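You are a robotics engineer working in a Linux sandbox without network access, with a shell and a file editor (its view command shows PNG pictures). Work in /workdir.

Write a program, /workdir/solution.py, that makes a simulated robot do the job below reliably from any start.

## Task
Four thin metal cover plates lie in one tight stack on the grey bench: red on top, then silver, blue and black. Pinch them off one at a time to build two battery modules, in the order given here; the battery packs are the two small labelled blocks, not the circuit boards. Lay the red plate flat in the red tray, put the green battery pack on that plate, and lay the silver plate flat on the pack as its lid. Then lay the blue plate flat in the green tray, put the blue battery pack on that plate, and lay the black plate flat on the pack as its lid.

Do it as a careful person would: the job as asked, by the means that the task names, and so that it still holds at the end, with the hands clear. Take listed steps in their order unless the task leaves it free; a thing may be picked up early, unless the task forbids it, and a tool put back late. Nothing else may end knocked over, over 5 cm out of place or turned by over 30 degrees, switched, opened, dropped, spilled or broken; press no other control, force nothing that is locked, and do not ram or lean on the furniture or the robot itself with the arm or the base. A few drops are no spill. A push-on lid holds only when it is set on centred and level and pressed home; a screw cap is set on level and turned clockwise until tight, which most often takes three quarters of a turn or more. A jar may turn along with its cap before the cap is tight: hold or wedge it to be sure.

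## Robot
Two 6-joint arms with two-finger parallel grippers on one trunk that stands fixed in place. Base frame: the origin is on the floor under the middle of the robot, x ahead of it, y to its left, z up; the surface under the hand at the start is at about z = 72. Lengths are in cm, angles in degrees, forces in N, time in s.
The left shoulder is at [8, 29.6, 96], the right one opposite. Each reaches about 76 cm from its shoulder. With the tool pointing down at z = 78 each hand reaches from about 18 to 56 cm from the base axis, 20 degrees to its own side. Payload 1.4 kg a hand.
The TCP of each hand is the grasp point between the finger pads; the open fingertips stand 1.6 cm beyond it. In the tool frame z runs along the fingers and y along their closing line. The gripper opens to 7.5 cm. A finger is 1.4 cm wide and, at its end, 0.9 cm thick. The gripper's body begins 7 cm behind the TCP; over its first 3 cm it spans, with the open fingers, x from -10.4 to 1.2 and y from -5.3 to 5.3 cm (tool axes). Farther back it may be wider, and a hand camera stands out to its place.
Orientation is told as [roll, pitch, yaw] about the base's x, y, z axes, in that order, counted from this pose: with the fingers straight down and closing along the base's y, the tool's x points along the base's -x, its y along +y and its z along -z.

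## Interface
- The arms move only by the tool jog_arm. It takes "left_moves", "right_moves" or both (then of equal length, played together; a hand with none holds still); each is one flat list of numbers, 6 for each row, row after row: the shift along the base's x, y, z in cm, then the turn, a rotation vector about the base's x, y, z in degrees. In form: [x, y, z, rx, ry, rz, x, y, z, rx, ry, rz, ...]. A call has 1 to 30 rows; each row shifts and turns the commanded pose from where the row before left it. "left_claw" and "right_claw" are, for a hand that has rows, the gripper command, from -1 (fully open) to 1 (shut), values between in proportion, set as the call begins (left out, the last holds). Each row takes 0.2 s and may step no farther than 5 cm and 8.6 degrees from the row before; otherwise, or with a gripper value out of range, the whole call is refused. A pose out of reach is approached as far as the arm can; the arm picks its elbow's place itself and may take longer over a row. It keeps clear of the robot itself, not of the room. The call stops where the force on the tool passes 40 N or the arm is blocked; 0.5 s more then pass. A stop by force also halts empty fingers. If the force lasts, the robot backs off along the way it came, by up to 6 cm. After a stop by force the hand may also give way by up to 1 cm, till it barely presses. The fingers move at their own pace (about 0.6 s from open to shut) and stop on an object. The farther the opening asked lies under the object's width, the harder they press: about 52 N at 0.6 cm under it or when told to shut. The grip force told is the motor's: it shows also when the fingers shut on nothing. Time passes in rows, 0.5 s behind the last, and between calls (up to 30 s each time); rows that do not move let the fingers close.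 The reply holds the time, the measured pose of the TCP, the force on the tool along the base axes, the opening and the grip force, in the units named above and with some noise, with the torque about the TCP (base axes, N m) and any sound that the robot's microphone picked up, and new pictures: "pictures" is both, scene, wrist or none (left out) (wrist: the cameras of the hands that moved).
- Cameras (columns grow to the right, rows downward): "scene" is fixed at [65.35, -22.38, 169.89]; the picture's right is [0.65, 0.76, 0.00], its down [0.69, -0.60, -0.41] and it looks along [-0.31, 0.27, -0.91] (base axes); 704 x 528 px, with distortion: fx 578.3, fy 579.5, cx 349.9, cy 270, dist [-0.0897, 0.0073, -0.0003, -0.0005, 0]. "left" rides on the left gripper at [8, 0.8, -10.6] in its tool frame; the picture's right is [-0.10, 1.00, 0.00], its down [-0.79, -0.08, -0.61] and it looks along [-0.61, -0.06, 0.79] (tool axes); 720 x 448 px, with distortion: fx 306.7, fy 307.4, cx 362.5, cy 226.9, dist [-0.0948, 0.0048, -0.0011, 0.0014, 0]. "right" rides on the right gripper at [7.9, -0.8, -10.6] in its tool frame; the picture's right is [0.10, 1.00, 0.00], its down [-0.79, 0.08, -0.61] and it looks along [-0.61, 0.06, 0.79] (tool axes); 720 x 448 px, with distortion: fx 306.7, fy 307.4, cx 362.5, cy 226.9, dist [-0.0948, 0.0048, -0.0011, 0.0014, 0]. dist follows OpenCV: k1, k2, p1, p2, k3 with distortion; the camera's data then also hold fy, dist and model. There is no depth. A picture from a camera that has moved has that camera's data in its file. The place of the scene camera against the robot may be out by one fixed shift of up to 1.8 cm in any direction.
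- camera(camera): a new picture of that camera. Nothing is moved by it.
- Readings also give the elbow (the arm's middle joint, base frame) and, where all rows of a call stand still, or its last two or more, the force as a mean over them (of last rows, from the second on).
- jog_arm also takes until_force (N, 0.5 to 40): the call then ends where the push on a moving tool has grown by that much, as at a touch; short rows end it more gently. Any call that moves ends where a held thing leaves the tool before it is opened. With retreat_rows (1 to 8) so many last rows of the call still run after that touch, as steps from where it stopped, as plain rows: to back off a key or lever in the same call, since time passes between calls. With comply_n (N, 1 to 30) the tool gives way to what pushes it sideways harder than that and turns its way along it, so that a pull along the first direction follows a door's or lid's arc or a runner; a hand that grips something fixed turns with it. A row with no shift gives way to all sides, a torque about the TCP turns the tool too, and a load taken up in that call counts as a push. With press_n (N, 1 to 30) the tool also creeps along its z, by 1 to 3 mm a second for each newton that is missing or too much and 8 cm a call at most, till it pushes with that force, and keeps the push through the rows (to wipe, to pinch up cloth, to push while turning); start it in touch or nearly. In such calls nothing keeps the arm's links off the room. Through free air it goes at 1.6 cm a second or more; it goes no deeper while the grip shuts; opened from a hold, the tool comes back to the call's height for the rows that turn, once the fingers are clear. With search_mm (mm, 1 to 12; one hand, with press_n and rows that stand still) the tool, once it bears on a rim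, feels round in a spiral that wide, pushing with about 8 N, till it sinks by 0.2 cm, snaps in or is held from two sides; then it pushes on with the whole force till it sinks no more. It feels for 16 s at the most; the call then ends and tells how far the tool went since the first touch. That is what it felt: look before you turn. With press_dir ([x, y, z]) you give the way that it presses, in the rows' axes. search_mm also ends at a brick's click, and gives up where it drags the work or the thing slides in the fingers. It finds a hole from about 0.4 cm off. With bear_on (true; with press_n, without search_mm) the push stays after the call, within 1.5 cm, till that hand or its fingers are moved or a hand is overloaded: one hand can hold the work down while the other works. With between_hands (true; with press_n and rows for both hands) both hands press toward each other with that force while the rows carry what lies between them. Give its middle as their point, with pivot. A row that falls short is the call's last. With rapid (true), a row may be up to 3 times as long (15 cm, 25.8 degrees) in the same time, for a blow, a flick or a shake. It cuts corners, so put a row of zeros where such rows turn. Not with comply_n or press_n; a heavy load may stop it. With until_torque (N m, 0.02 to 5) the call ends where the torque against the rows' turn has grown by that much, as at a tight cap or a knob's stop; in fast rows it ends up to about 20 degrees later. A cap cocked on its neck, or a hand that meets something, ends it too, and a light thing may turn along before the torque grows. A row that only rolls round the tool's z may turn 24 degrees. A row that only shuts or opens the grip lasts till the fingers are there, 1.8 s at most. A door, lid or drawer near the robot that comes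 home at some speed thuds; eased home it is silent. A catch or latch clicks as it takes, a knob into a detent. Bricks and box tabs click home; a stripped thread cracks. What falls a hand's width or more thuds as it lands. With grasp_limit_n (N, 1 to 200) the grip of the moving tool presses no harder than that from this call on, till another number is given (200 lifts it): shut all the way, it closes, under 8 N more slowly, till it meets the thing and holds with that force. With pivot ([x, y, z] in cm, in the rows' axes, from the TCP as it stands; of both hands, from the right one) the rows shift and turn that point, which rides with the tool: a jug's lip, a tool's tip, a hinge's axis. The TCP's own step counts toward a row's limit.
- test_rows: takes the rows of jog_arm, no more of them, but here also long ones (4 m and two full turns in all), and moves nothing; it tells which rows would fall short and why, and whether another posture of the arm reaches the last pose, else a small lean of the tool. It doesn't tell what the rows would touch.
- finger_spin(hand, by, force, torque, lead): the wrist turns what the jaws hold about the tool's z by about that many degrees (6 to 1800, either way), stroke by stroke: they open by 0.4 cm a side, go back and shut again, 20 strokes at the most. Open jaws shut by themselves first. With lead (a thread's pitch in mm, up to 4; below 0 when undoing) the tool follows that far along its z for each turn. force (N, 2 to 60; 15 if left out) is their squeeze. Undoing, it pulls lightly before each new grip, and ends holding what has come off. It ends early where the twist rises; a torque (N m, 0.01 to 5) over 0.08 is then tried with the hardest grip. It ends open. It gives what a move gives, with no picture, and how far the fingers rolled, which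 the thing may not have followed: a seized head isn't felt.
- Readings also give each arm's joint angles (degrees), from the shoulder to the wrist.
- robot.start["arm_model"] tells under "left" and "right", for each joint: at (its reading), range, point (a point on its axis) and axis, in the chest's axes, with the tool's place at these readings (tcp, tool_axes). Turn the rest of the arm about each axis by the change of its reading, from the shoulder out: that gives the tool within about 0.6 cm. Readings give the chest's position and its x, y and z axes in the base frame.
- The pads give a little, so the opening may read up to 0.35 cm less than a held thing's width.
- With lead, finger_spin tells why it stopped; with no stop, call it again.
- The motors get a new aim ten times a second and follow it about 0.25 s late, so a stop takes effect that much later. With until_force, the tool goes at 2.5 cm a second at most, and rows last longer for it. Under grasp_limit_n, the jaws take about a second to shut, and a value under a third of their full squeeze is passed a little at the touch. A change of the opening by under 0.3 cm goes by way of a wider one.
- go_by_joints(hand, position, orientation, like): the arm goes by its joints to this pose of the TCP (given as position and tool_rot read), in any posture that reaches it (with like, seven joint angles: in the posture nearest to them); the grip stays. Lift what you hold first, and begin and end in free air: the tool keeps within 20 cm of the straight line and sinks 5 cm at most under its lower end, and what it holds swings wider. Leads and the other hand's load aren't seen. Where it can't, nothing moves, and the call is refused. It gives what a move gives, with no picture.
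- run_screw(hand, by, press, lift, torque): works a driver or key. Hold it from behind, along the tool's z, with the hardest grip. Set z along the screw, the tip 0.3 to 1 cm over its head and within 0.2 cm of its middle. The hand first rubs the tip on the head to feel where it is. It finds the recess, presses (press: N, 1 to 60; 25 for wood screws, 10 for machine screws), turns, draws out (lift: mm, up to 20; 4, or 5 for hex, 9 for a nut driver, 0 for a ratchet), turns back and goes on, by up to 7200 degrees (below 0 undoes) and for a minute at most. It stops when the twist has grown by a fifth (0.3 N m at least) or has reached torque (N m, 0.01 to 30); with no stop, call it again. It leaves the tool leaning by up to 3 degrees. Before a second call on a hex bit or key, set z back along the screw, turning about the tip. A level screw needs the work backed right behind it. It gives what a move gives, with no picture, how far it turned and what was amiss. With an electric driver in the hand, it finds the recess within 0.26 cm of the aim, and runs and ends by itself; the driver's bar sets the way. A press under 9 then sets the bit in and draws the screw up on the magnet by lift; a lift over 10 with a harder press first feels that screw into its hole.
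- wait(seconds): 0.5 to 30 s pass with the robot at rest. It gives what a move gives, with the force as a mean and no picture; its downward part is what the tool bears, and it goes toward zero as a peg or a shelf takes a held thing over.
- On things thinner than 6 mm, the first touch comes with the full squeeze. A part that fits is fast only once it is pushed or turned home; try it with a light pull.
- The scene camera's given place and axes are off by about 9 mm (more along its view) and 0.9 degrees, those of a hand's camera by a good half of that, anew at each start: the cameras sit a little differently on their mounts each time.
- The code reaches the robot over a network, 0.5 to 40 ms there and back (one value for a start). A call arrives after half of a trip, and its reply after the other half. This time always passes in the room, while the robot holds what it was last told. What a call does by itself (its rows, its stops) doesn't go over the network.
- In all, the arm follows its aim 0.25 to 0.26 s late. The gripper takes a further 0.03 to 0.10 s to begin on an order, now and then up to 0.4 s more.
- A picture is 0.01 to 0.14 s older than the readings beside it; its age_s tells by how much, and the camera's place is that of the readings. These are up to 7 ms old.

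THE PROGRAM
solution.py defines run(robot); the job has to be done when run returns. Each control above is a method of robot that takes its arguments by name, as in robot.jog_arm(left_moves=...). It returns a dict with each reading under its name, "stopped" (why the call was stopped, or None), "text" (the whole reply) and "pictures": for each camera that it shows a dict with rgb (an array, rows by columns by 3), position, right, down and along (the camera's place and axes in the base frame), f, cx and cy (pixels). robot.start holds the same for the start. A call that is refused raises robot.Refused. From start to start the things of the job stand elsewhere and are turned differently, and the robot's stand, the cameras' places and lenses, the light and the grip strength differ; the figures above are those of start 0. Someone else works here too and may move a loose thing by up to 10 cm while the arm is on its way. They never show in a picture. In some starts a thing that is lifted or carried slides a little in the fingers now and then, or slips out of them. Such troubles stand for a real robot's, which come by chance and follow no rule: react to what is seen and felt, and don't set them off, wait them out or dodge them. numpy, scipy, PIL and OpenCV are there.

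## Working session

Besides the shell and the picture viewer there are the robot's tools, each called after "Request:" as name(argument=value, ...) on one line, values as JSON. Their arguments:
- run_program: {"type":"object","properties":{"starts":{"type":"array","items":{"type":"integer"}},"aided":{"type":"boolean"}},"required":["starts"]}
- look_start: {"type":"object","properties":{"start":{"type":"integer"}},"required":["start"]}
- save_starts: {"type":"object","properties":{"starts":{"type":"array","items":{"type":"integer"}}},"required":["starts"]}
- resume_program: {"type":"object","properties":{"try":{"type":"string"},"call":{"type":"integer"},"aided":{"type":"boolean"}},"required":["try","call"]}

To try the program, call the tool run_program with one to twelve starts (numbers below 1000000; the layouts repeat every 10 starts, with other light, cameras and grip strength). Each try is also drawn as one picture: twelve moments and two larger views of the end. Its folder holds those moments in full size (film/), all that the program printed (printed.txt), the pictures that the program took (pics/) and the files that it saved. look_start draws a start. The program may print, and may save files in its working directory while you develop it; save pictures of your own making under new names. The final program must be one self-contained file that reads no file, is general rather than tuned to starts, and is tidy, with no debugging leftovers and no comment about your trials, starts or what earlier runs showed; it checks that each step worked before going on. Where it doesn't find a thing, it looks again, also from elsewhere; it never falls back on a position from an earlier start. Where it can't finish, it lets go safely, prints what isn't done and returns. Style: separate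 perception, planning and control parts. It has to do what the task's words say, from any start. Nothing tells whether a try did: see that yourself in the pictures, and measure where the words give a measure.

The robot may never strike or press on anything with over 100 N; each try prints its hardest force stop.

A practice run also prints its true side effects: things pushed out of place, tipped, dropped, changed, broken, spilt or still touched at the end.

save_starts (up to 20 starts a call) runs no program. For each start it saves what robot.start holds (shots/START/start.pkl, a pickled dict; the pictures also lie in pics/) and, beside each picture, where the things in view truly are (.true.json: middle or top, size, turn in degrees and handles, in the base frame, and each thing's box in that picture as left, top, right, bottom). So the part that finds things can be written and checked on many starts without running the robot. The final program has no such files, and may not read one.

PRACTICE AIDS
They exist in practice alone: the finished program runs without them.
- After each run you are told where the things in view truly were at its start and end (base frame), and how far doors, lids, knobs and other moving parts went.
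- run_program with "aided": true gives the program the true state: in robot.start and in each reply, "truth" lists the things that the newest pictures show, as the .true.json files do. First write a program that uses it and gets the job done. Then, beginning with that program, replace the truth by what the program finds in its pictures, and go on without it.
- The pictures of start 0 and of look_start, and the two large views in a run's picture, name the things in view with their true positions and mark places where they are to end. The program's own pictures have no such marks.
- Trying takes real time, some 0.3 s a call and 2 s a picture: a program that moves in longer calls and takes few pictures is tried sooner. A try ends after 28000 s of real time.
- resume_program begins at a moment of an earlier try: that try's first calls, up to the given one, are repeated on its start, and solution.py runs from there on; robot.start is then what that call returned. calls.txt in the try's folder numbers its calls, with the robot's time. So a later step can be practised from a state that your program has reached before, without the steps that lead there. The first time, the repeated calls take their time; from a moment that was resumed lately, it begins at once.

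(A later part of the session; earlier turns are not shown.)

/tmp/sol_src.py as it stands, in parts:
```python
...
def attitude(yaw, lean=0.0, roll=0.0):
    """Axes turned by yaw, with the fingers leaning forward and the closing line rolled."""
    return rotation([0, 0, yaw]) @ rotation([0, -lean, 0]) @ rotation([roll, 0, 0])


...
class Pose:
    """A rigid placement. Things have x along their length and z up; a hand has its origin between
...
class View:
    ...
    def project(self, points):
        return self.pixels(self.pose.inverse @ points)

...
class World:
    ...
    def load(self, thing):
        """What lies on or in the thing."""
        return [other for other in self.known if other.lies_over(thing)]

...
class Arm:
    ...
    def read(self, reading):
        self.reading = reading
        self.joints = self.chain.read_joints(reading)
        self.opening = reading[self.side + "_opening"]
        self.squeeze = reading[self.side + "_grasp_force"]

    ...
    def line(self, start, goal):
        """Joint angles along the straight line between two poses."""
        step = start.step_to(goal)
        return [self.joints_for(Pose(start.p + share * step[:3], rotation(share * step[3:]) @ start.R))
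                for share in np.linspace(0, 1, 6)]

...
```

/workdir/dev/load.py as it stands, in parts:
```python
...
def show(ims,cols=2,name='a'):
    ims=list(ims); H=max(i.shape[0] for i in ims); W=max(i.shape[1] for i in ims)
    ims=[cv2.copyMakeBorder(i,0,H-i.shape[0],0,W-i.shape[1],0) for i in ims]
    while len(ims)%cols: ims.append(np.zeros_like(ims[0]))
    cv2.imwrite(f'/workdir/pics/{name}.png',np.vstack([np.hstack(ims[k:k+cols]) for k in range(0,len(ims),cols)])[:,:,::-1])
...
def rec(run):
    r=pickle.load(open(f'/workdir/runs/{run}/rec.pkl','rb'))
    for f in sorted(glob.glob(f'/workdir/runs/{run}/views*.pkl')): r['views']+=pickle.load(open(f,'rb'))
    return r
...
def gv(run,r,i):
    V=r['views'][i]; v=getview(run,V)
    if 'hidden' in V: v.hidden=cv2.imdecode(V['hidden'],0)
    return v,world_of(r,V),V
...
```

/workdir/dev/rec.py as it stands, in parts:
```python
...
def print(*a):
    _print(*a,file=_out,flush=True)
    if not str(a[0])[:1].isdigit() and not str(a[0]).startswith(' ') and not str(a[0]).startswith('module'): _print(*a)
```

Request:
run_program(starts=[40,41,46,48], aided=true)

```text
start 40: the program ran to its end; ended at 1114 s after 533 calls; force stops 0; side effects: none; picture: runs/019_start40/film.png
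truly, at the start (base frame, cm): aluminium plate middle [44.0, -27.0, 72.7], turned -90.0 degrees; red rework tray middle [46.4, 4.5, 73.2], turned 173.0 degrees; battery pack middle [43.0, 22.5, 73.1], turned -158.0 degrees; aluminium plate middle [44.0, -27.0, 72.5], turned -90.0 degrees; aluminium plate middle [44.0, -27.0, 72.3], turned -90.0 degrees; green pass tray middle [42.0, -13.0, 73.2], turned 0.0 degrees; battery pack middle [56.1, 25.4, 73.1], turned -132.0 degrees; aluminium plate middle [44.0, -27.0, 72.1], turned -90.0 degrees; flash button middle [59.2, -49.0, 77.2], slid to -0.0 (shut 0.0, open 0.4); test button middle [59.2, -44.0, 77.2], slid to -0.0 (shut 0.0, open 0.4); tester lid clamp middle [67.1, -61.8, 81.7], turned to 90.0 degrees (shut 0.0, open 90.0); circuit board middle [58.0, -27.0, 72.9], turned -86.0 degrees; tester lid middle [72.8, -52.0, 80.0], turned to -0.0 degrees (shut 0.0, open 100.0); hex key middle [65.5, -31.0, 72.2], turned -85.0 degrees; sprung pin bed middle [73.0, -52.0, 76.8], slid to -0.0 (shut 0.0, open 0.1)
truly, at the end (base frame, cm): aluminium plate middle [44.3, 4.4, 72.5], turned -67.0 degrees; red rework tray middle [46.2, 4.4, 73.2], turned 173.0 degrees; aluminium plate middle [44.6, 4.1, 74.9], turned -67.0 degrees; aluminium plate middle [40.6, -11.6, 72.5], turned -92.0 degrees; green pass tray middle [41.0, -13.2, 73.2], turned -2.0 degrees; battery pack middle [40.4, -11.4, 73.7], turned 178.0 degrees; aluminium plate middle [40.3, -11.5, 74.9], turned -93.0 degrees; flash button middle [59.2, -49.0, 77.2], slid to -0.0 (shut 0.0, open 0.4); test button middle [59.2, -44.0, 77.2], slid to -0.0 (shut 0.0, open 0.4); engrave button middle [65.0, 45.0, 78.7], slid to -0.0 (shut 0.0, open 0.4); main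 switch middle [65.0, 55.0, 79.1], turned to 0.0 degrees (shut 0.0, open 90.0); inspect button middle [65.0, 37.0, 78.7], slid to -0.0 (shut 0.0, open 0.4); circuit board middle [58.0, -27.0, 72.9], turned -86.0 degrees; tester lid clamp middle [67.1, -61.8, 81.7], turned to 90.0 degrees (shut 0.0, open 90.0); hex key middle [65.5, -31.0, 72.2], turned -85.0 degrees; tester lid middle [72.8, -52.0, 80.0], turned to -0.0 degrees (shut 0.0, open 100.0)
truly, parts that move: flash button slides from 0 (shut) to 4 (open) mm: -0 at the start, -0 to -0 on the way, -0 at the end; test button slides from 0 (shut) to 4 (open) mm: -0 at the start, -0 to -0 on the way, -0 at the end; tester lid clamp turns from 0 (shut) to 90 (open) degrees: 90 at the start, 90 to 90 on the way, 90 at the end; tester lid turns from 0 (shut) to 100 (open) degrees: -0 at the start, -0 to -0 on the way, -0 at the end; sprung pin bed slides from 0 (shut) to 1 (open) mm: -0 at the start, -0 to -0 on the way, -0 at the end; engrave button slides from 0 (shut) to 4 (open) mm: -0 at the start, -0 to -0 on the way, -0 at the end; main switch turns from 0 (shut) to 90 (open) degrees: 0 at the start, 0 to 0 on the way, 0 at the end; inspect button slides from 0 (shut) to 4 (open) mm: -0 at the start, -0 to -0 on the way, -0 at the end
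FORCED DROP of the silver plate at n120 [51.84 -7.81 76.37]
DRAG the silver plate n136 [ 54.19 -14.77  72.58] tilt 12 to [ 56.11 -16.37  72.  ]
the silver plate is not where it was
DRAG the silver plate n147 [ 54.34 -14.5   72.  ] tilt 0 to [ 55.59 -16.66  72.  ]
DRAG the silver plate n166 [ 55.25 -16.43  72.  ] tilt 0 to [ 54.5  -15.14  72.  ]
DRAG the silver plate n184 [ 54.56 -15.    72.  ] tilt 0 to [ 55.71 -15.97  72.  ]
the fingers did not get down to the silver plate
DRAG the silver plate n198 [ 54.6  -15.06  71.99] tilt 0 to [ 55.75 -16.03  72.  ]
DRAG the silver plate n215 [ 55.26 -15.58  72.  ] tilt 0 to [ 56.01 -16.88  72.  ]
FORCED DROP of the silver plate at n257 [ 54.23 -13.51  75.52]
DRAG the silver plate n268 [ 55.67 -16.46  72.  ] tilt 0 to [ 54.52 -17.43  72.  ]
DRAG the silver plate n288 [ 54.83 -17.33  72.  ] tilt 0 to [ 55.58 -16.04  72.  ]
the fingers did not close well on the blue plate
FORCED DROP of the blue plate at n397 [38.3  -9.95 75.64]
the blue pack is not where it was
the right arm stopped: stopped in row 9 (right hand): the held thing left the tool; the commanded pose is now the measured one
DRAG the black plate n469 [ 42.55 -10.38  74.76] tilt 6 to [42.29 -8.91 74.74]
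FORCED DROP of the black plate at n496 [40.48 -5.48 75.59]
end n533 t1114 cpu 275

start 41: the program ran to its end; ended at 1508 s after 561 calls; force stops 0; side effects: none; picture: runs/019_start41/film.png
truly, at the start (base frame, cm): aluminium plate middle [44.0, -27.0, 72.7], turned -90.0 degrees; red rework tray middle [33.6, 4.8, 73.2], turned -2.0 degrees; battery pack middle [47.9, 22.4, 73.1], turned 20.0 degrees; aluminium plate middle [44.0, -27.0, 72.5], turned -90.0 degrees; aluminium plate middle [44.0, -27.0, 72.3], turned -90.0 degrees; green pass tray middle [42.0, -13.0, 73.2], turned 0.0 degrees; battery pack middle [53.3, 5.0, 73.1], turned 2.0 degrees; aluminium plate middle [44.0, -27.0, 72.1], turned -90.0 degrees; inspect button middle [65.0, 37.0, 78.7], slid to -0.0 (shut 0.0, open 0.4); circuit board middle [58.0, -27.0, 72.9], turned -86.0 degrees; reset button middle [73.0, 34.5, 78.7], slid to -0.0 (shut 0.0, open 0.4); engrave button middle [65.0, 45.0, 78.7], slid to -0.0 (shut 0.0, open 0.4)
truly, at the end (base frame, cm): aluminium plate middle [32.9, 4.0, 72.5], turned 179.0 degrees; red rework tray middle [32.4, 3.6, 73.2], turned -1.0 degrees; battery pack middle [37.0, 12.4, 73.9], turned 3.0 degrees; aluminium plate middle [44.0, -27.0, 72.5], turned -90.0 degrees; aluminium plate middle [44.0, -27.0, 72.3], turned -90.0 degrees; green pass tray middle [42.0, -13.2, 73.2], turned -1.0 degrees; battery pack middle [53.3, 5.0, 73.1], turned 2.0 degrees; aluminium plate middle [44.0, -27.0, 72.1], turned -90.0 degrees; engrave button middle [65.0, 45.0, 78.7], slid to -0.0 (shut 0.0, open 0.4); main switch middle [65.0, 55.0, 79.1], turned to 0.0 degrees (shut 0.0, open 90.0); inspect button middle [65.0, 37.0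, 78.7], slid to -0.0 (shut 0.0, open 0.4); circuit board middle [58.0, -27.0, 72.9], turned -86.0 degrees; tester lid clamp middle [67.1, -61.8, 81.7], turned to 90.0 degrees (shut 0.0, open 90.0); hex key middle [65.5, -31.0, 72.2], turned -85.0 degrees
truly, parts that move: inspect button slides from 0 (shut) to 4 (open) mm: -0 at the start, -0 to -0 on the way, -0 at the end; reset button slides from 0 (shut) to 4 (open) mm: -0 at the start, -0 to -0 on the way, -0 at the end; engrave button slides from 0 (shut) to 4 (open) mm: -0 at the start, -0 to -0 on the way, -0 at the end; main switch turns from 0 (shut) to 90 (open) degrees: 0 at the start, 0 to 0 on the way, 0 at the end; flash button slides from 0 (shut) to 4 (open) mm: -0 at the start, -0 to -0 on the way, -0 at the end; test button slides from 0 (shut) to 4 (open) mm: -0 at the start, -0 to -0 on the way, -0 at the end; tester lid clamp turns from 0 (shut) to 90 (open) degrees: 90 at the start, 90 to 90 on the way, 90 at the end; tester lid turns from 0 (shut) to 100 (open) degrees: -0 at the start, -0 to -0 on the way, -0 at the end
FORCED DROP of the red plate at n61 [ 48.95 -20.76  76.09]
the right arm stopped: stopped in row 5 (right hand): the held thing left the tool; the commanded pose is now the measured one
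DRAG the red plate n98 [ 47.1  -24.39  72.89] tilt 13 to [ 46.23 -29.32  72.6 ]
FORCED DROP of the red plate at n156 [40.52  3.32 75.94]
DRAG the red plate n167 [47.3  -0.92 72.  ] tilt 0 to [48.71 -1.43 72.  ]
FORCED DROP of the green pack at n243 [43.16  6.44 76.39]
FORCED DROP of the green pack at n262 [37.75 11.47 76.43]
the green pack is nowhere to be seen
Not done: the green pack on the red plate.
Not done: the silver plate on the green pack.
Not done: the blue plate on the green tray.
Not done: the blue pack on the blue plate.
Not done: the black plate on the blue pack.
end n561 t1508 cpu 548

start 46: the program ran to its end; ended at 465 s after 265 calls; force stops 0; side effects: none; picture: runs/019_start46/film.png
truly, at the start (base frame, cm): aluminium plate middle [44.0, -27.0, 72.7], turned -90.0 degrees; red rework tray middle [43.3, 8.1, 73.2], turned 19.0 degrees; battery pack middle [33.9, 29.2, 73.1], turned 43.0 degrees; aluminium plate middle [44.0, -27.0, 72.5], turned -90.0 degrees; aluminium plate middle [44.0, -27.0, 72.3], turned -90.0 degrees; green pass tray middle [47.2, -12.3, 73.2], turned -4.0 degrees; battery pack middle [60.3, 13.8, 73.1], turned -31.0 degrees; aluminium plate middle [44.0, -27.0, 72.1], turned -90.0 degrees; circuit board middle [58.0, -27.0, 72.9], turned -86.0 degrees
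truly, at the end (base frame, cm): aluminium plate middle [41.6, 7.4, 72.5], turned -56.0 degrees; red rework tray middle [43.1, 8.0, 73.2], turned 19.0 degrees; aluminium plate middle [42.1, 7.4, 74.9], turned -56.0 degrees; aluminium plate middle [45.5, -11.9, 72.5], turned -4.0 degrees; green pass tray middle [47.2, -12.1, 73.2], turned -4.0 degrees; battery pack middle [45.6, -12.0, 73.7], turned -95.0 degrees; aluminium plate middle [44.9, -12.1, 74.9], turned -4.0 degrees; flash button middle [59.2, -49.0, 77.2], slid to -0.0 (shut 0.0, open 0.4); test button middle [59.2, -44.0, 77.2], slid to -0.0 (shut 0.0, open 0.4); engrave button middle [65.0, 45.0, 78.7], slid to -0.0 (shut 0.0, open 0.4); main switch middle [65.0, 55.0, 79.1], turned to 0.0 degrees (shut 0.0, open 90.0); inspect button middle [65.0, 37.0, 78.7], slid to -0.0 (shut 0.0, open 0.4); circuit board middle [58.0, -27.0, 72.9], turned -86.0 degrees; tester lid clamp middle [67.1, -61.8, 81.7], turned to 90.0 degrees (shut 0.0, open 90.0); hex key middle [65.5, -31.0, 72.2], turned -85.0 degrees; tester lid middle [72.8, -52.0, 80.0], turned to -0.0 degrees (shut 0.0, open 100.0)
truly, parts that move: engrave button slides from 0 (shut) to 4 (open) mm: -0 at the start, -0 to -0 on the way, -0 at the end; main switch turns from 0 (shut) to 90 (open) degrees: 0 at the start, 0 to 0 on the way, 0 at the end; inspect button slides from 0 (shut) to 4 (open) mm: -0 at the start, -0 to -0 on the way, -0 at the end; flash button slides from 0 (shut) to 4 (open) mm: -0 at the start, -0 to -0 on the way, -0 at the end; test button slides from 0 (shut) to 4 (open) mm: -0 at the start, -0 to -0 on the way, -0 at the end; tester lid clamp turns from 0 (shut) to 90 (open) degrees: 90 at the start, 90 to 90 on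 the way, 90 at the end; kitchen scale tare button slides from 0 (shut) to 2 (open) mm: -0 at the start, -0 to -0 on the way, -0 at the end; reset button slides from 0 (shut) to 4 (open) mm: -0 at the start, -0 to -0 on the way, -0 at the end
FORCED DROP of the black plate at n220 [ 49.96 -22.08  76.33]
end n265 t465 cpu 63

start 48: the program ran to its end; ended at 757 s after 421 calls; force stops 0; side effects: none; picture: runs/019_start48/film.png
truly, at the start (base frame, cm): aluminium plate middle [44.0, -22.0, 72.7], turned -90.0 degrees; red rework tray middle [36.1, 9.8, 73.2], turned -171.0 degrees; battery pack middle [31.6, 26.1, 73.1], turned 63.0 degrees; aluminium plate middle [44.0, -22.0, 72.5], turned -90.0 degrees; aluminium plate middle [44.0, -22.0, 72.3], turned -90.0 degrees; green pass tray middle [46.3, -7.8, 73.2], turned 174.0 degrees; battery pack middle [53.2, 30.1, 73.1], turned -35.0 degrees; aluminium plate middle [44.0, -22.0, 72.1], turned -90.0 degrees; circuit board middle [58.0, -22.0, 72.9], turned -86.0 degrees; inspect button middle [65.0, 42.0, 78.7], slid to -0.0 (shut 0.0, open 0.4); hex key middle [65.5, -26.0, 72.2], turned -85.0 degrees; test button middle [59.2, -39.0, 77.2], slid to -0.0 (shut 0.0, open 0.4); engrave button middle [65.0, 50.0, 78.7], slid to -0.0 (shut 0.0, open 0.4)
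truly, at the end (base frame, cm): aluminium plate middle [36.3, 9.9, 72.5], turned -37.0 degrees; red rework tray middle [36.3, 9.7, 73.2], turned -172.0 degrees; aluminium plate middle [36.4, 9.9, 74.9], turned -36.0 degrees; aluminium plate middle [44.4, -7.6, 72.5], turned -96.0 degrees; green pass tray middle [46.4, -7.8, 73.2], turned 174.0 degrees; battery pack middle [44.1, -7.7, 73.7], turned 174.0 degrees; aluminium plate middle [44.1, -7.6, 74.9], turned -96.0 degrees; flash button middle [59.2, -44.0, 77.2], slid to -0.0 (shut 0.0, open 0.4); test button middle [59.2, -39.0, 77.2], slid to -0.0 (shut 0.0, open 0.4); engrave button middle [65.0, 50.0, 78.7], slid to -0.0 (shut 0.0, open 0.4); inspect button middle [65.0, 42.0, 78.7], slid to -0.0 (shut 0.0, open 0.4); main switch middle [65.0, 60.0, 79.1], turned to 0.0 degrees (shut 0.0, open 90.0); tester lid clamp middle [67.1, -56.8, 81.7], turned to 90.0 degrees (shut 0.0, open 90.0); circuit board middle [58.0, -22.0, 72.9], turned -86.0 degrees; tester lid middle [72.8, -47.0, 80.0], turned to -0.0 degrees (shut 0.0, open 100.0); hex key middle [65.5, -26.0, 72.2], turned -85.0 degrees
truly, parts that move: inspect button slides from 0 (shut) to 4 (open) mm: -0 at the start, -0 to -0 on the way, -0 at the end; test button slides from 0 (shut) to 4 (open) mm: -0 at the start, -0 to -0 on the way, -0 at the end; engrave button slides from 0 (shut) to 4 (open) mm: -0 at the start, -0 to -0 on the way, -0 at the end; main switch turns from 0 (shut) to 90 (open) degrees: 0 at the start, 0 to 0 on the way, 0 at the end; flash button slides from 0 (shut) to 4 (open) mm: -0 at the start, -0 to -0 on the way, -0 at the end; tester lid clamp turns from 0 (shut) to 90 (open) degrees: 90 at the start, 90 to 90 on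 the way, 90 at the end; tester lid turns from 0 (shut) to 100 (open) degrees: -0 at the start, -0 to -0 on the way, -0 at the end; kitchen scale tare button slides from 0 (shut) to 2 (open) mm: -0 at the start, -0 to -0 on the way, -0 at the end
FORCED DROP of the red plate at n63 [ 46.94 -17.76  75.96]
FORCED DROP of the red plate at n97 [38.1   8.09 76.05]
DRAG the red plate n106 [40.23  6.95 73.59] tilt 18 to [40.49  8.43 73.45]
the red plate is not where it was
FORCED DROP of the green pack at n166 [41.2  15.02 76.05]
the left hand does not settle
the left hand does not settle
FORCED DROP of the green pack at n209 [37.18  9.75 76.  ]
the fingers did not close well on the blue plate
FORCED DROP of the blue pack at n352 [52.98 19.69 77.03]
end n421 t757 cpu 146
```

```bash
cd /workdir; grep -v 'give\|module cpu' runs/019_start41/out.txt | awk '/FORCED DROP of the green pack at n262/{f=1} f' | head -24 | cut -c1-170; python3 - <<'E'
exec(open('/workdir/dev/load.py').read())
r=rec('019_start41'); ims=[]
k=[i for i,V in enumerate(r['views']) if V['n']>262]
for i in k[:6]:
    v,W,V=gv('019_start41',r,i); ims.append(v.rgb); 
print([t for t in V['truth'] if 'pack' in t['name']])
show(ims,2)
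E
```

```text
FORCED DROP of the green pack at n262 [37.75 11.47 76.43]
  let go n262 t527 [  3.14   6.21   4.41   0.55 -15.74   0.33]
 FIND the green pack n263 [28.25 47.25  1.97 20.97]
    track the red tray False vis 0.90 sup 0.29 sur 19 err [1.49 1.01 0.06] yaw -1 tilt 0/0
    seek the red tray True cpu 1.1 merit 0.91 vis 0.83 at [32.8  4.  72. ] err [0.4  0.4  0.05] yaw 1 tilt 0/0
  look v51 left n266 t532 cpu 1.3
    seek the green pack False cpu 9.3 merit 0.24 vis 0.96 at [35.68 15.16 72.  ] 
  look v52 left n269 t545 cpu 0.6
    seek the green pack False cpu 12.1 merit 0.32 vis 0.57 at [38.82 15.45 72.  ] 
  look v53 left n272 t561 cpu 0.9
    seek the green pack False cpu 6.7 merit 0.16 vis 0.82 at [39.28 15.17 72.  ] 
  look v54 left n275 t572 cpu 0.4
    seek the green pack False cpu 6.2 merit 0.25 vis 0.88 at [39.08 15.89 72.  ] 
  look v55 left n278 t582 cpu 0.1
    seek the green pack False cpu 5.4 merit 0.18 vis 0.95 at [35.65 15.44 72.  ] 
  look v56 left n281 t590 cpu 0.1
    seek the green pack False cpu 4.6 merit 0.10 vis 0.64 at [38.98 15.56 72.  ] 
  look v57 left n284 t598 cpu 1.0
    seek the green pack False cpu 5.8 merit 0.29 vis 0.63 at [39.59 15.74 72.  ] 
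  look v58 left n287 t607 cpu 0.1
    seek the green pack False cpu 6.5 merit 0.31 vis 0.68 at [36.42 10.65 74.93] 
  look v59 scene n289 t618 cpu 0.1
    seek the green pack False cpu 6.3 merit 0.24 vis 0.98 at [35.29 15.62 72.  ] 
  look v60 right n292 t630 cpu 0.3
[{'name': 'battery pack', 'centre': [37.0, 12.4, 73.9], 'size': [3.8, 7.0, 2.2], 'yaw': 3.0, 'tilt': 90, 'foot_top_z': [72.0, 75.8]}, {'name': 'battery pack', 'centre': [53.3, 5.0, 73.1], 'size': [3.8, 7.0, 2.2], 'yaw': 2.0, 'tilt': 0, 'foot_top_z': [72.0, 74.2]}]
```

View /workdir/pics/a.png

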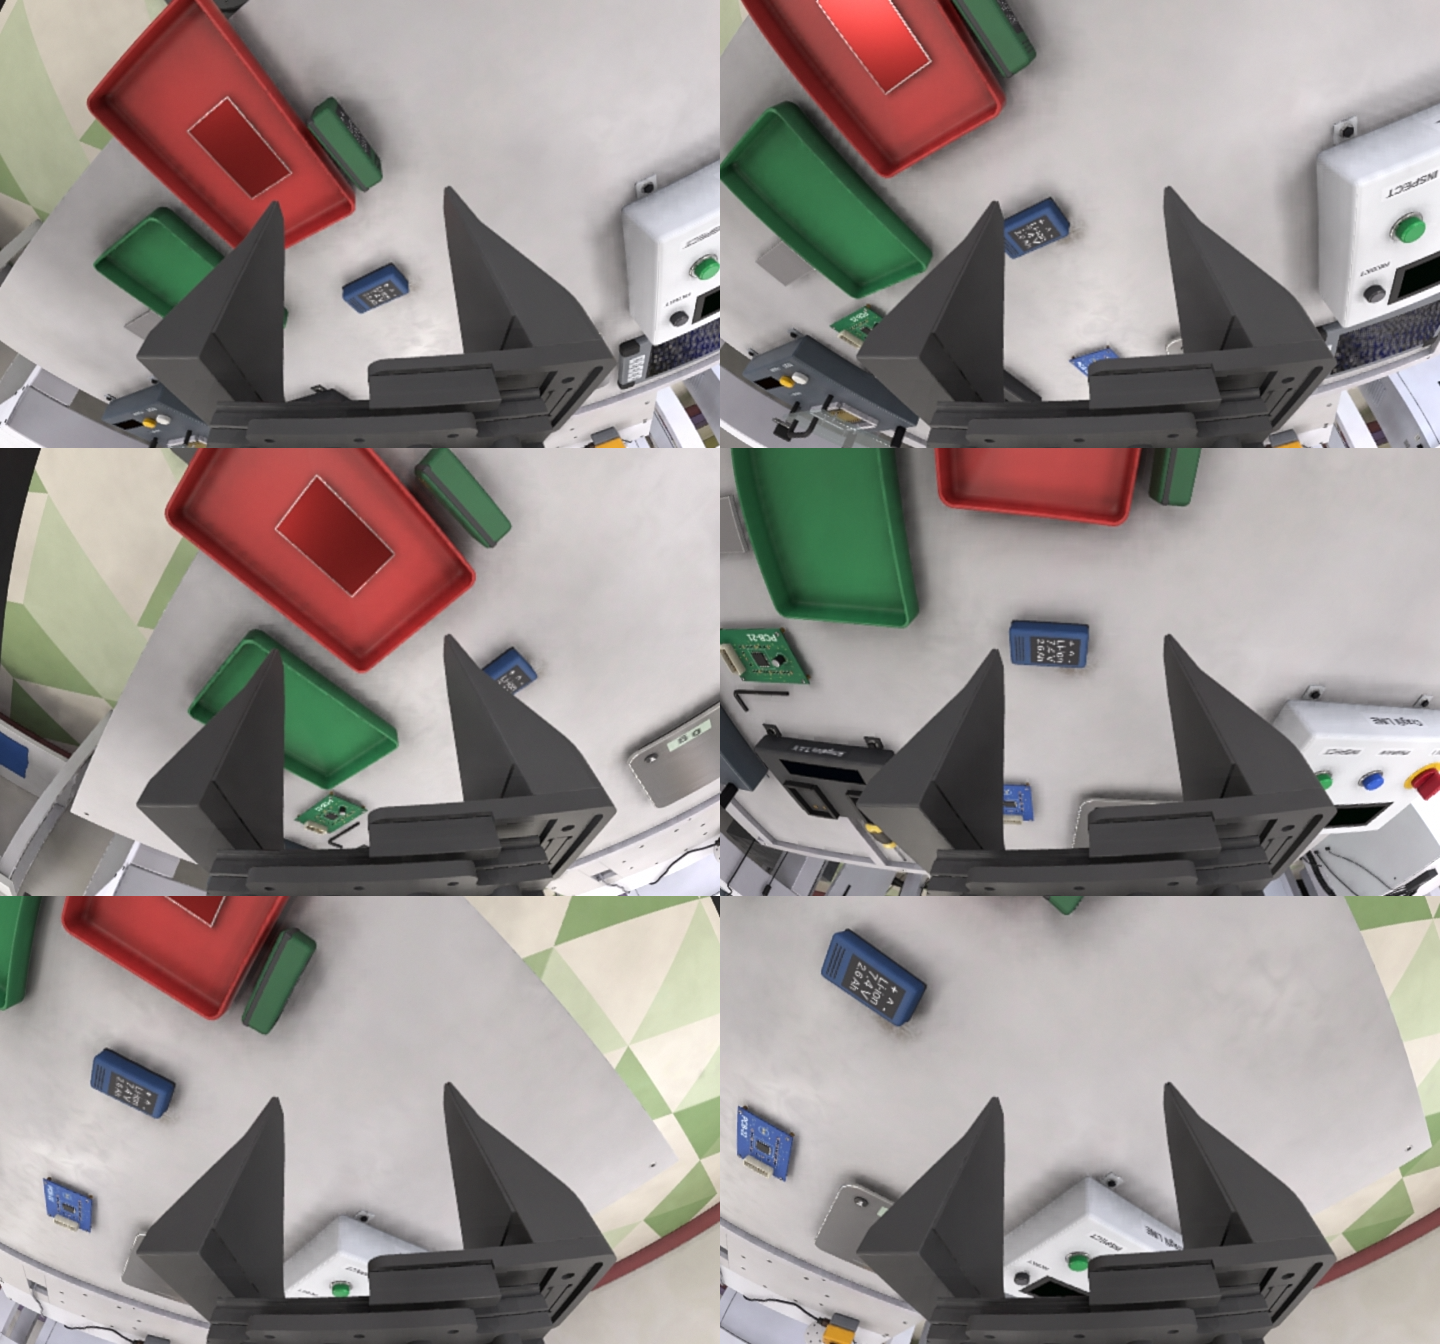

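```bash
cd /workdir; for f in runs/*/out.txt; do awk -v f=$f '/TAKE/{t=$3" "$4; n++; c[$4]++} /STOP.*held thing left/{s=s" ["t"]"} END{if(n) print f, "plates",c["plate"],"packs",c["pack"], s}' $f; done; python3 - <<'E'
exec(open('/workdir/dev/load.py').read())
r=rec('019_start41'); ims=[]
P=Pose([37.0+.4,12.4+.35,72.03],attitude(3))
for i in (51,52,53,55,57,58):
    v,W,V=gv('019_start41',r,i)
    c=v.project(P@np.array([0,0,1.9])); S=4; h=60
    im=cv2.resize(cv2.getRectSubPix(v.rgb,(2*h,2*h),(float(c[0]),float(c[1]))),None,fx=S,fy=S,interpolation=cv2.INTER_CUBIC)
    B=np.array(list(product((-3.5,3.5),(-1.1,1.1),(0,3.8))))
    q=(v.project(P@B)-c+h)*S
    for a,b in product(range(8),repeat=2):
        if (B[a]!=B[b]).sum()==1: cv2.line(im,tuple(q[a].astype(int)),tuple(q[b].astype(int)),(255,255,0),1)
    ims.append(im)
show(ims,3)
E
```

```text
runs/013_start6/out.txt plates 3 packs 32 
runs/014_start6/out.txt plates 5 packs 2 
runs/015_start0/out.txt plates 5 packs 2 
runs/015_start1/out.txt plates 30 packs   [red plate]
runs/015_start2/out.txt plates 6 packs 2  [silver plate] [black plate]
runs/015_start3/out.txt plates 5 packs 2  [silver plate]
runs/015_start4/out.txt plates 4 packs 2 
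runs/015_start9/out.txt plates 4 packs 2 
runs/016_start1/out.txt plates 5 packs 4  [red plate]
runs/016_start5/out.txt plates 2 packs 1  [silver plate]
runs/016_start7/out.txt plates 4 packs 2 
runs/016_start8/out.txt plates 5 packs 2 
runs/017_start10/out.txt plates 3 packs   [red plate]
runs/017_start11/out.txt plates 13 packs  
runs/017_start12/out.txt plates 12 packs 8  [green pack] [silver plate] [blue pack] [black plate]
runs/017_start5/out.txt plates 29 packs 8  [silver plate] [silver plate]
runs/018_start30/out.txt plates 5 packs 2  [silver plate]
runs/018_start31/out.txt plates 5 packs 2 
runs/018_start32/out.txt plates 5 packs 2 
runs/018_start33/out.txt plates 4 packs 2 
runs/018_start35/out.txt plates 6 packs 2  [red plate] [red plate] [black plate]
runs/018_start38/out.txt plates 11 packs 1  [silver plate]
runs/019_start40/out.txt plates 9 packs 3  [black plate]
runs/019_start41/out.txt plates 4 packs 2  [red plate]
runs/019_start46/out.txt plates 5 packs 2 
runs/019_start48/out.txt plates 7 packs 7 
```

View /workdir/pics/a.png

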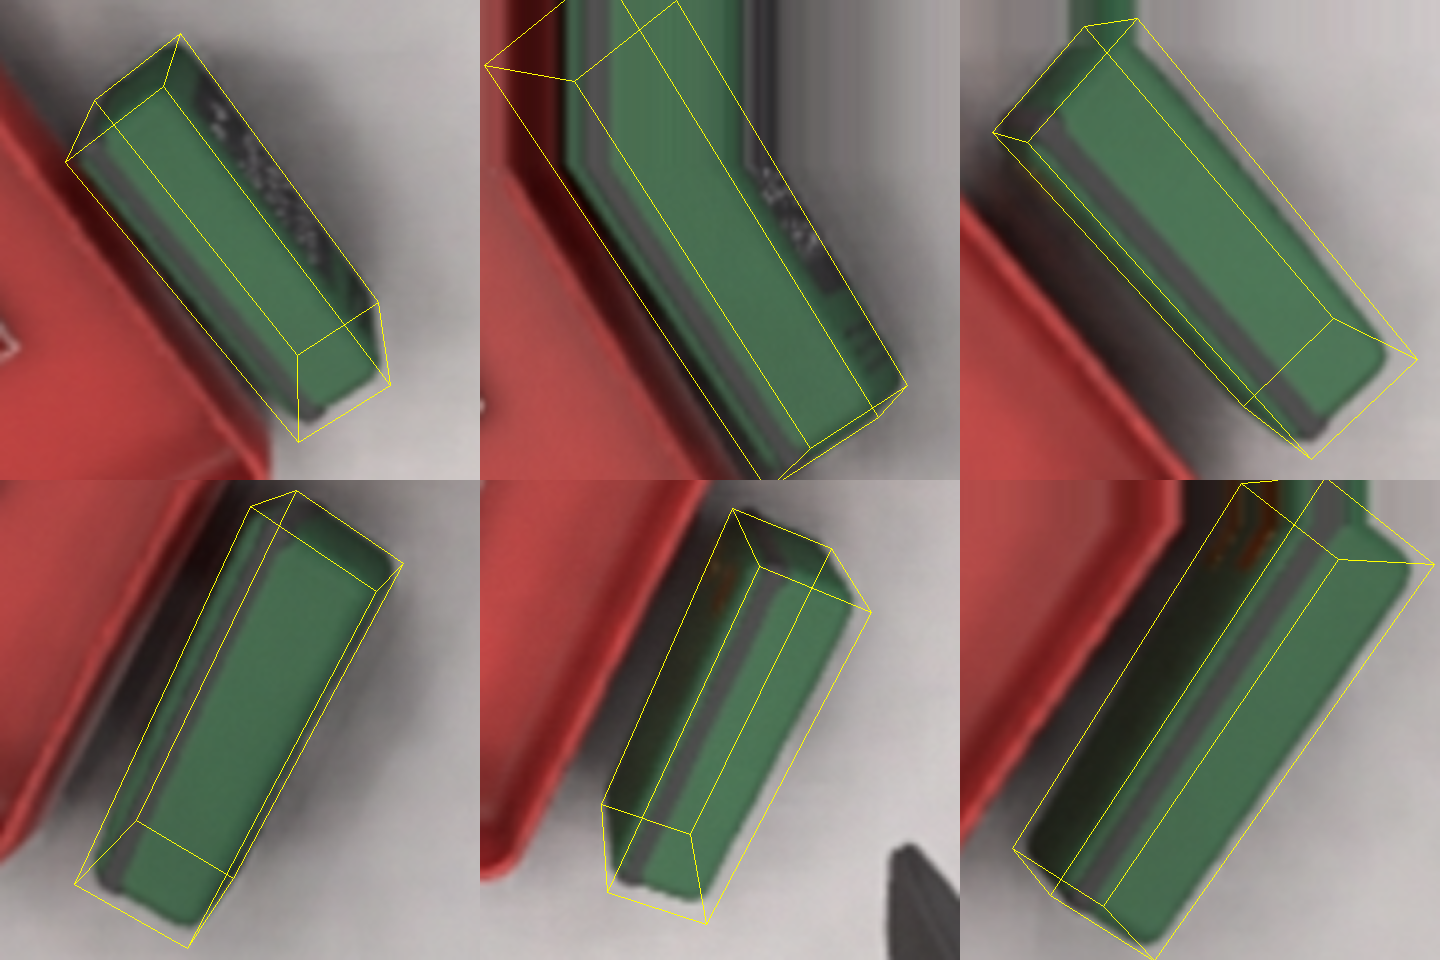

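```bash
cd /workdir; grep -v '^  look\|give\|module cpu' runs/019_start40/out.txt | awk '!/track .* True vis .* sup (0\.9|1\.0)/ || /tilt [1-9]/' | awk '/FORCED DROP of the silver plate at n120/{f=1} /TAKE the blue plate/{f=0} f' | grep -v 'track the .* tray True' | cut -c1-150
```

```text
FORCED DROP of the silver plate at n120 [51.84 -7.81 76.37]
  let go n120 t213 [14.3   2.65  3.1   0.23 -0.16 -6.79]
 FIND the silver plate n121 [ 42.34  61.34 -17.31   1.69]
    seek the silver plate False cpu 4.3 merit 0.38 vis 0.72 at [ 53.78 -10.19  73.27] 
    seek the silver plate False cpu 4.8 merit 0.40 vis 0.65 at [44.12 -4.52 73.59] 
    seek the silver plate True cpu 5.1 merit 0.81 vis 1.00 at [ 54.32 -14.7   72.59] err [-0.56 -0.32  0.5 ] yaw -2 tilt 12/0
    track the silver plate True vis 0.59 sup 0.68 sur 1 err [-0.68 -0.36  0.58] yaw -3 tilt 12/0
  dragplan cpu 4.8 ('right', array([ -0.14,   1.16,   0.2 ,  -1.16,  18.72, 178.65]))
DRAG the silver plate n136 [ 54.19 -14.77  72.58] tilt 12 to [ 56.11 -16.37  72.  ]
    track the silver plate False vis 0.79 sup 0.62 sur 2 err [-0.68 -0.37  0.59] yaw -3 tilt 12/0
    seek the silver plate True cpu 1.9 merit 0.95 vis 0.84 at [ 54.16 -14.33  72.  ] err [-0.75  0.09 -0.  ] yaw 0 tilt 0/0
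the silver plate is not where it was
 FIND the silver plate n139 [ 50.15  58.15 -18.31 -10.31]
    seek the silver plate True cpu 4.5 merit 0.83 vis 1.00 at [ 54.41 -14.56  72.67] err [-0.7  -0.24  0.55] yaw -1 tilt 8/0
    track the silver plate False vis 0.59 sup 0.56 sur 3 err [-0.71 -0.24  0.55] yaw -1 tilt 8/0
    seek the silver plate True cpu 5.8 merit 0.72 vis 0.59 at [ 54.34 -14.5   72.  ] err [-0.56 -0.1  -0.  ] yaw 1 tilt 0/0
  dragplan cpu 7.9 ('right', array([ -2.6 ,   1.16,   0.2 ,  -0.  ,  -0.  , 175.65]))
DRAG the silver plate n147 [ 54.34 -14.5   72.  ] tilt 0 to [ 55.59 -16.66  72.  ]
    track the silver plate True vis 0.89 sup 0.75 sur 1 err [-0.65 -0.01 -0.01] yaw 1 tilt 0/0
 FIND the silver plate n159 [ 51.59  59.59 -20.66 -12.66]
    seek the silver plate True cpu 1.5 merit 0.95 vis 1.00 at [ 55.35 -16.43  72.  ] err [-0.56 -0.04 -0.  ] yaw -0 tilt 0/0
  dragplan cpu 11.5 ('right', array([  2.33,   1.16,   0.2 ,  -0.  ,   0.01, 176.3 ]))
DRAG the silver plate n166 [ 55.25 -16.43  72.  ] tilt 0 to [ 54.5  -15.14  72.  ]
    track the silver plate True vis 0.68 sup 0.86 sur 2 err [-0.64  0.03 -0.01] yaw -0 tilt 0/0
 FIND the silver plate n177 [ 50.5   58.5  -19.14 -11.14]
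    seek the silver plate True cpu 1.4 merit 0.81 vis 0.63 at [ 54.64 -14.98  72.  ] err [-0.56  0.02  0.  ] yaw -0 tilt 0/0
    track the silver plate True vis 0.58 sup 0.89 sur 1 err [-0.64 -0.   -0.  ] yaw -0 tilt 0/0
  dragplan cpu 8.6 ('right', array([-1.23,  1.16,  0.2 ,  0.  ,  0.01, 26.24]))
DRAG the silver plate n184 [ 54.56 -15.    72.  ] tilt 0 to [ 55.71 -15.97  72.  ]
the fingers did not get down to the silver plate
  dragplan cpu 39.6 ('right', array([ -1.23,   1.16,   0.2 ,   0.02,   0.02, 176.61]))
DRAG the silver plate n198 [ 54.6  -15.06  71.99] tilt 0 to [ 55.75 -16.03  72.  ]
    track the silver plate True vis 0.89 sup 0.81 sur 2 err [-0.62 -0.03 -0.01] yaw -1 tilt 0/0
 FIND the silver plate n208 [ 51.75  59.75 -20.03 -12.03]
    seek the silver plate True cpu 1.8 merit 0.86 vis 0.95 at [ 55.3  -15.59  72.  ] err [-0.59 -0.09 -0.  ] yaw -1 tilt 0/0
  dragplan cpu 8.1 ('right', array([ -2.6 ,   1.16,   0.2 ,   0.  ,   0.01, 175.54]))
DRAG the silver plate n215 [ 55.26 -15.58  72.  ] tilt 0 to [ 56.01 -16.88  72.  ]
 FIND the silver plate n227 [ 52.01  60.01 -20.88 -12.88]
    seek the silver plate True cpu 2.0 merit 0.98 vis 1.00 at [ 56.01 -16.84  72.  ] err [-0.5  -0.04 -0.  ] yaw 0 tilt 0/0
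 TAKE the silver plate n232 t542 right shallow risk 1.0 strain 1.0 [ -0.8   0.    0.1   0.    0.  180. ]
  felt -0.40 deeper 0.00 [ 0.   -0.   -0.4   0.22 -0.   -0.  ]
  pinch True n253 t576 [ 0.06  0.06 -0.11  0.07  0.   -0.03] 4.91 18.8
FORCED DROP of the silver plate at n257 [ 54.23 -13.51  75.52]
  let go n257 t581 [ 20.48   2.63   2.25  -0.39  -0.02 -14.05]
 FIND the silver plate n258 [ 44.73  63.73 -23.01  -4.01]
    seek the silver plate True cpu 1.2 merit 0.89 vis 0.80 at [ 55.67 -16.43  72.  ] err [-0.64 -0.23 -0.  ] yaw 2 tilt 0/0
  dragplan cpu 6.7 ('right', array([-0.69,  1.16,  0.2 , -0.01,  0.02, 23.62]))
DRAG the silver plate n268 [ 55.67 -16.46  72.  ] tilt 0 to [ 54.52 -17.43  72.  ]
    track the green tray False vis 0.55 sup 0.66 sur 5 err [-0.21  0.02  0.06] yaw 1 tilt 0/0
    seek the green tray True cpu 0.5 merit 0.69 vis 0.56 at [ 41.   -13.19  72.  ] err [-0.6  -0.09  0.05] yaw 0 tilt 0/0
    track the silver plate True vis 0.84 sup 0.85 sur 1 err [-0.63 -0.24  0.  ] yaw 1 tilt 0/0
    track the silver plate True vis 0.75 sup 0.87 sur 1 err [-0.64 -0.25  0.  ] yaw 1 tilt 0/0
 FIND the silver plate n280 [ 50.52  58.52 -21.43 -13.43]
    seek the silver plate True cpu 1.2 merit 0.94 vis 0.90 at [ 54.85 -17.44  72.  ] err [-0.56 -0.24 -0.  ] yaw -1 tilt 0/0
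  dragplan cpu 2.6 ('right', array([ 1.78,  1.16,  0.2 ,  0.02,  0.03, 24.53]))
DRAG the silver plate n288 [ 54.83 -17.33  72.  ] tilt 0 to [ 55.58 -16.04  72.  ]
    track the green tray False vis 0.59 sup 0.63 sur 5 err [-0.09  0.    0.05] yaw 1 tilt 0/0
    seek the green tray True cpu 0.9 merit 0.86 vis 0.60 at [ 40.46 -13.22  72.  ] err [-0.54 -0.02  0.05] yaw 0 tilt 0/0
 FIND the silver plate n300 [ 51.58  59.58 -20.04 -12.04]
    seek the silver plate True cpu 1.1 merit 1.00 vis 1.00 at [ 55.65 -16.36  72.  ] err [-0.56 -0.26 -0.  ] yaw -1 tilt 0/0
 TAKE the silver plate n305 t696 right shallow risk 0.6 strain 0.8 [  0.    0.    0.1   0.    0.  180. ]
  felt -0.50 deeper 0.00 [ 0.    0.   -0.5  -0.04  0.   -0.  ]
  pinch True n325 t728 [ 0.08  0.11 -0.1   0.12  0.12 -0.15] 4.9 18.5
  let go n336 t745 [ 0.18  0.1  -0.13  0.17  0.06 -0.  ]
  RESULT the silver plate [  0.14   0.19   0.    -0.08   0.01 179.66]
```

```bash
cd /workdir; grep -v '^  look\|give\|module cpu' runs/019_start46/out.txt | tail -32 | cut -c1-150; grep -h RESULT runs/018*/out.txt runs/019*/out.txt | awk '{print $2,$3,$4,$5,$6,$7,$8,$9,$10,$11}' | tr -d '[]' | awk '{d=sqrt($4*$4+$5*$5); if(d>0.35) print}'
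```

```text
  let go n191 t335 [-0.12 -0.1   0.04 -0.37 -0.07  0.25]
    track the blue pack True vis 0.82 sup 0.93 sur 1 err [-0.95  0.19 -0.01] yaw 1 tilt 0/0
  RESULT the blue pack [   0.07    0.01   -0.      0.08   -0.03 -179.99]
 TAKE the black plate n196 t341 right shallow risk 0.6 strain 0.0 [  0.    0.    0.1   0.    0.  180. ]
    track the black plate True vis 1.00 sup 1.00 sur 2 err [-0.73  0.51 -0.  ] yaw 0 tilt 0/0
    track the black plate True vis 1.00 sup 1.00 sur 3 err [-0.74  0.49 -0.  ] yaw 0 tilt 0/0
    track the black plate True vis 0.88 sup 1.00 sur 3 err [-0.74  0.46 -0.  ] yaw 0 tilt 0/0
  felt 0.27 deeper 0.00 [ 0.   -0.    0.27 -0.05 -0.   -0.  ]
  pinch True n216 t374 [ 0.03  0.09 -0.04  0.33 -0.02 -0.05] 4.94 13.0
FORCED DROP of the black plate at n220 [ 49.96 -22.08  76.33]
  let go n220 t381 [  6.46  -9.9    0.15 -13.67  28.73 -50.31]
 FIND the black plate n221 [ 40.46  59.46 -31.58 -12.58]
    seek the black plate True cpu 1.4 merit 1.00 vis 1.00 at [ 47.81 -24.66  72.  ] err [-0.5   0.13 -0.  ] yaw 0 tilt 0/0
    track the black plate True vis 1.00 sup 1.00 sur 4 err [-0.51  0.22 -0.  ] yaw 0 tilt 0/0
 TAKE the black plate n226 t389 right shallow risk 0.6 strain 0.0 [  0.    0.    0.1   0.    0.  180. ]
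    track the black plate True vis 1.00 sup 1.00 sur 2 err [-0.56  0.2  -0.  ] yaw 0 tilt 0/0
    track the black plate True vis 1.00 sup 1.00 sur 4 err [-0.6   0.21 -0.  ] yaw 0 tilt 0/0
    track the black plate True vis 0.86 sup 1.00 sur 2 err [-0.7   0.22 -0.  ] yaw 0 tilt 0/0
  felt 0.31 deeper 0.00 [ 0.   -0.    0.31  0.49 -0.   -0.  ]
  pinch True n245 t417 [ 0.11 -0.16 -0.09 -0.14 -0.16 -0.07] 4.94 13.1
    track the blue pack True vis 0.31 sup 0.83 sur 13 err [-1.27  0.36  0.  ] yaw 1 tilt 0/0
  let go n253 t431 [-0.05 -0.29 -0.09 -0.08  0.38 -0.03]
    track the red tray True vis 0.40 sup 0.77 sur 1 err [-0.58  0.31  0.06] yaw 0 tilt 0/0
    track the black plate True vis 1.00 sup 1.00 sur 3 err [-0.69  0.16  0.  ] yaw 0 tilt 0/0
  RESULT the black plate [  -0.1    -0.31    0.      0.05    0.01 -179.97]
    track the silver plate True vis 0.67 sup 0.98 sur 3 err [-0.78  0.24  0.01] yaw -0 tilt 0/0
    track the green pack None  err [-0.77  0.35 -0.  ] yaw 0 tilt 0/0
    track the red plate None  err [-0.65  0.21 -0.  ] yaw 0 tilt 0/0
    track the black plate True vis 0.96 sup 1.00 sur 4 err [-0.67  0.2   0.  ] yaw 0 tilt 0/0
    track the blue pack None  err [-1.24  0.37  0.  ] yaw 1 tilt 0/0
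    track the blue plate None  err [-0.72  0.04  0.  ] yaw 0 tilt 0/0
end n265 t465 cpu 63
the silver plate -0.44 0.03 0.01 0.01 0.07 -0.41 
the black plate  0.46 -0.06 0.01 -0.24 -0.02 179.5
the blue pack  0.39 0.2 -0. -0.02 0.02 179.9
the red plate -0.05 -0.47 -0.01 0.01 0.06 0.03 
```

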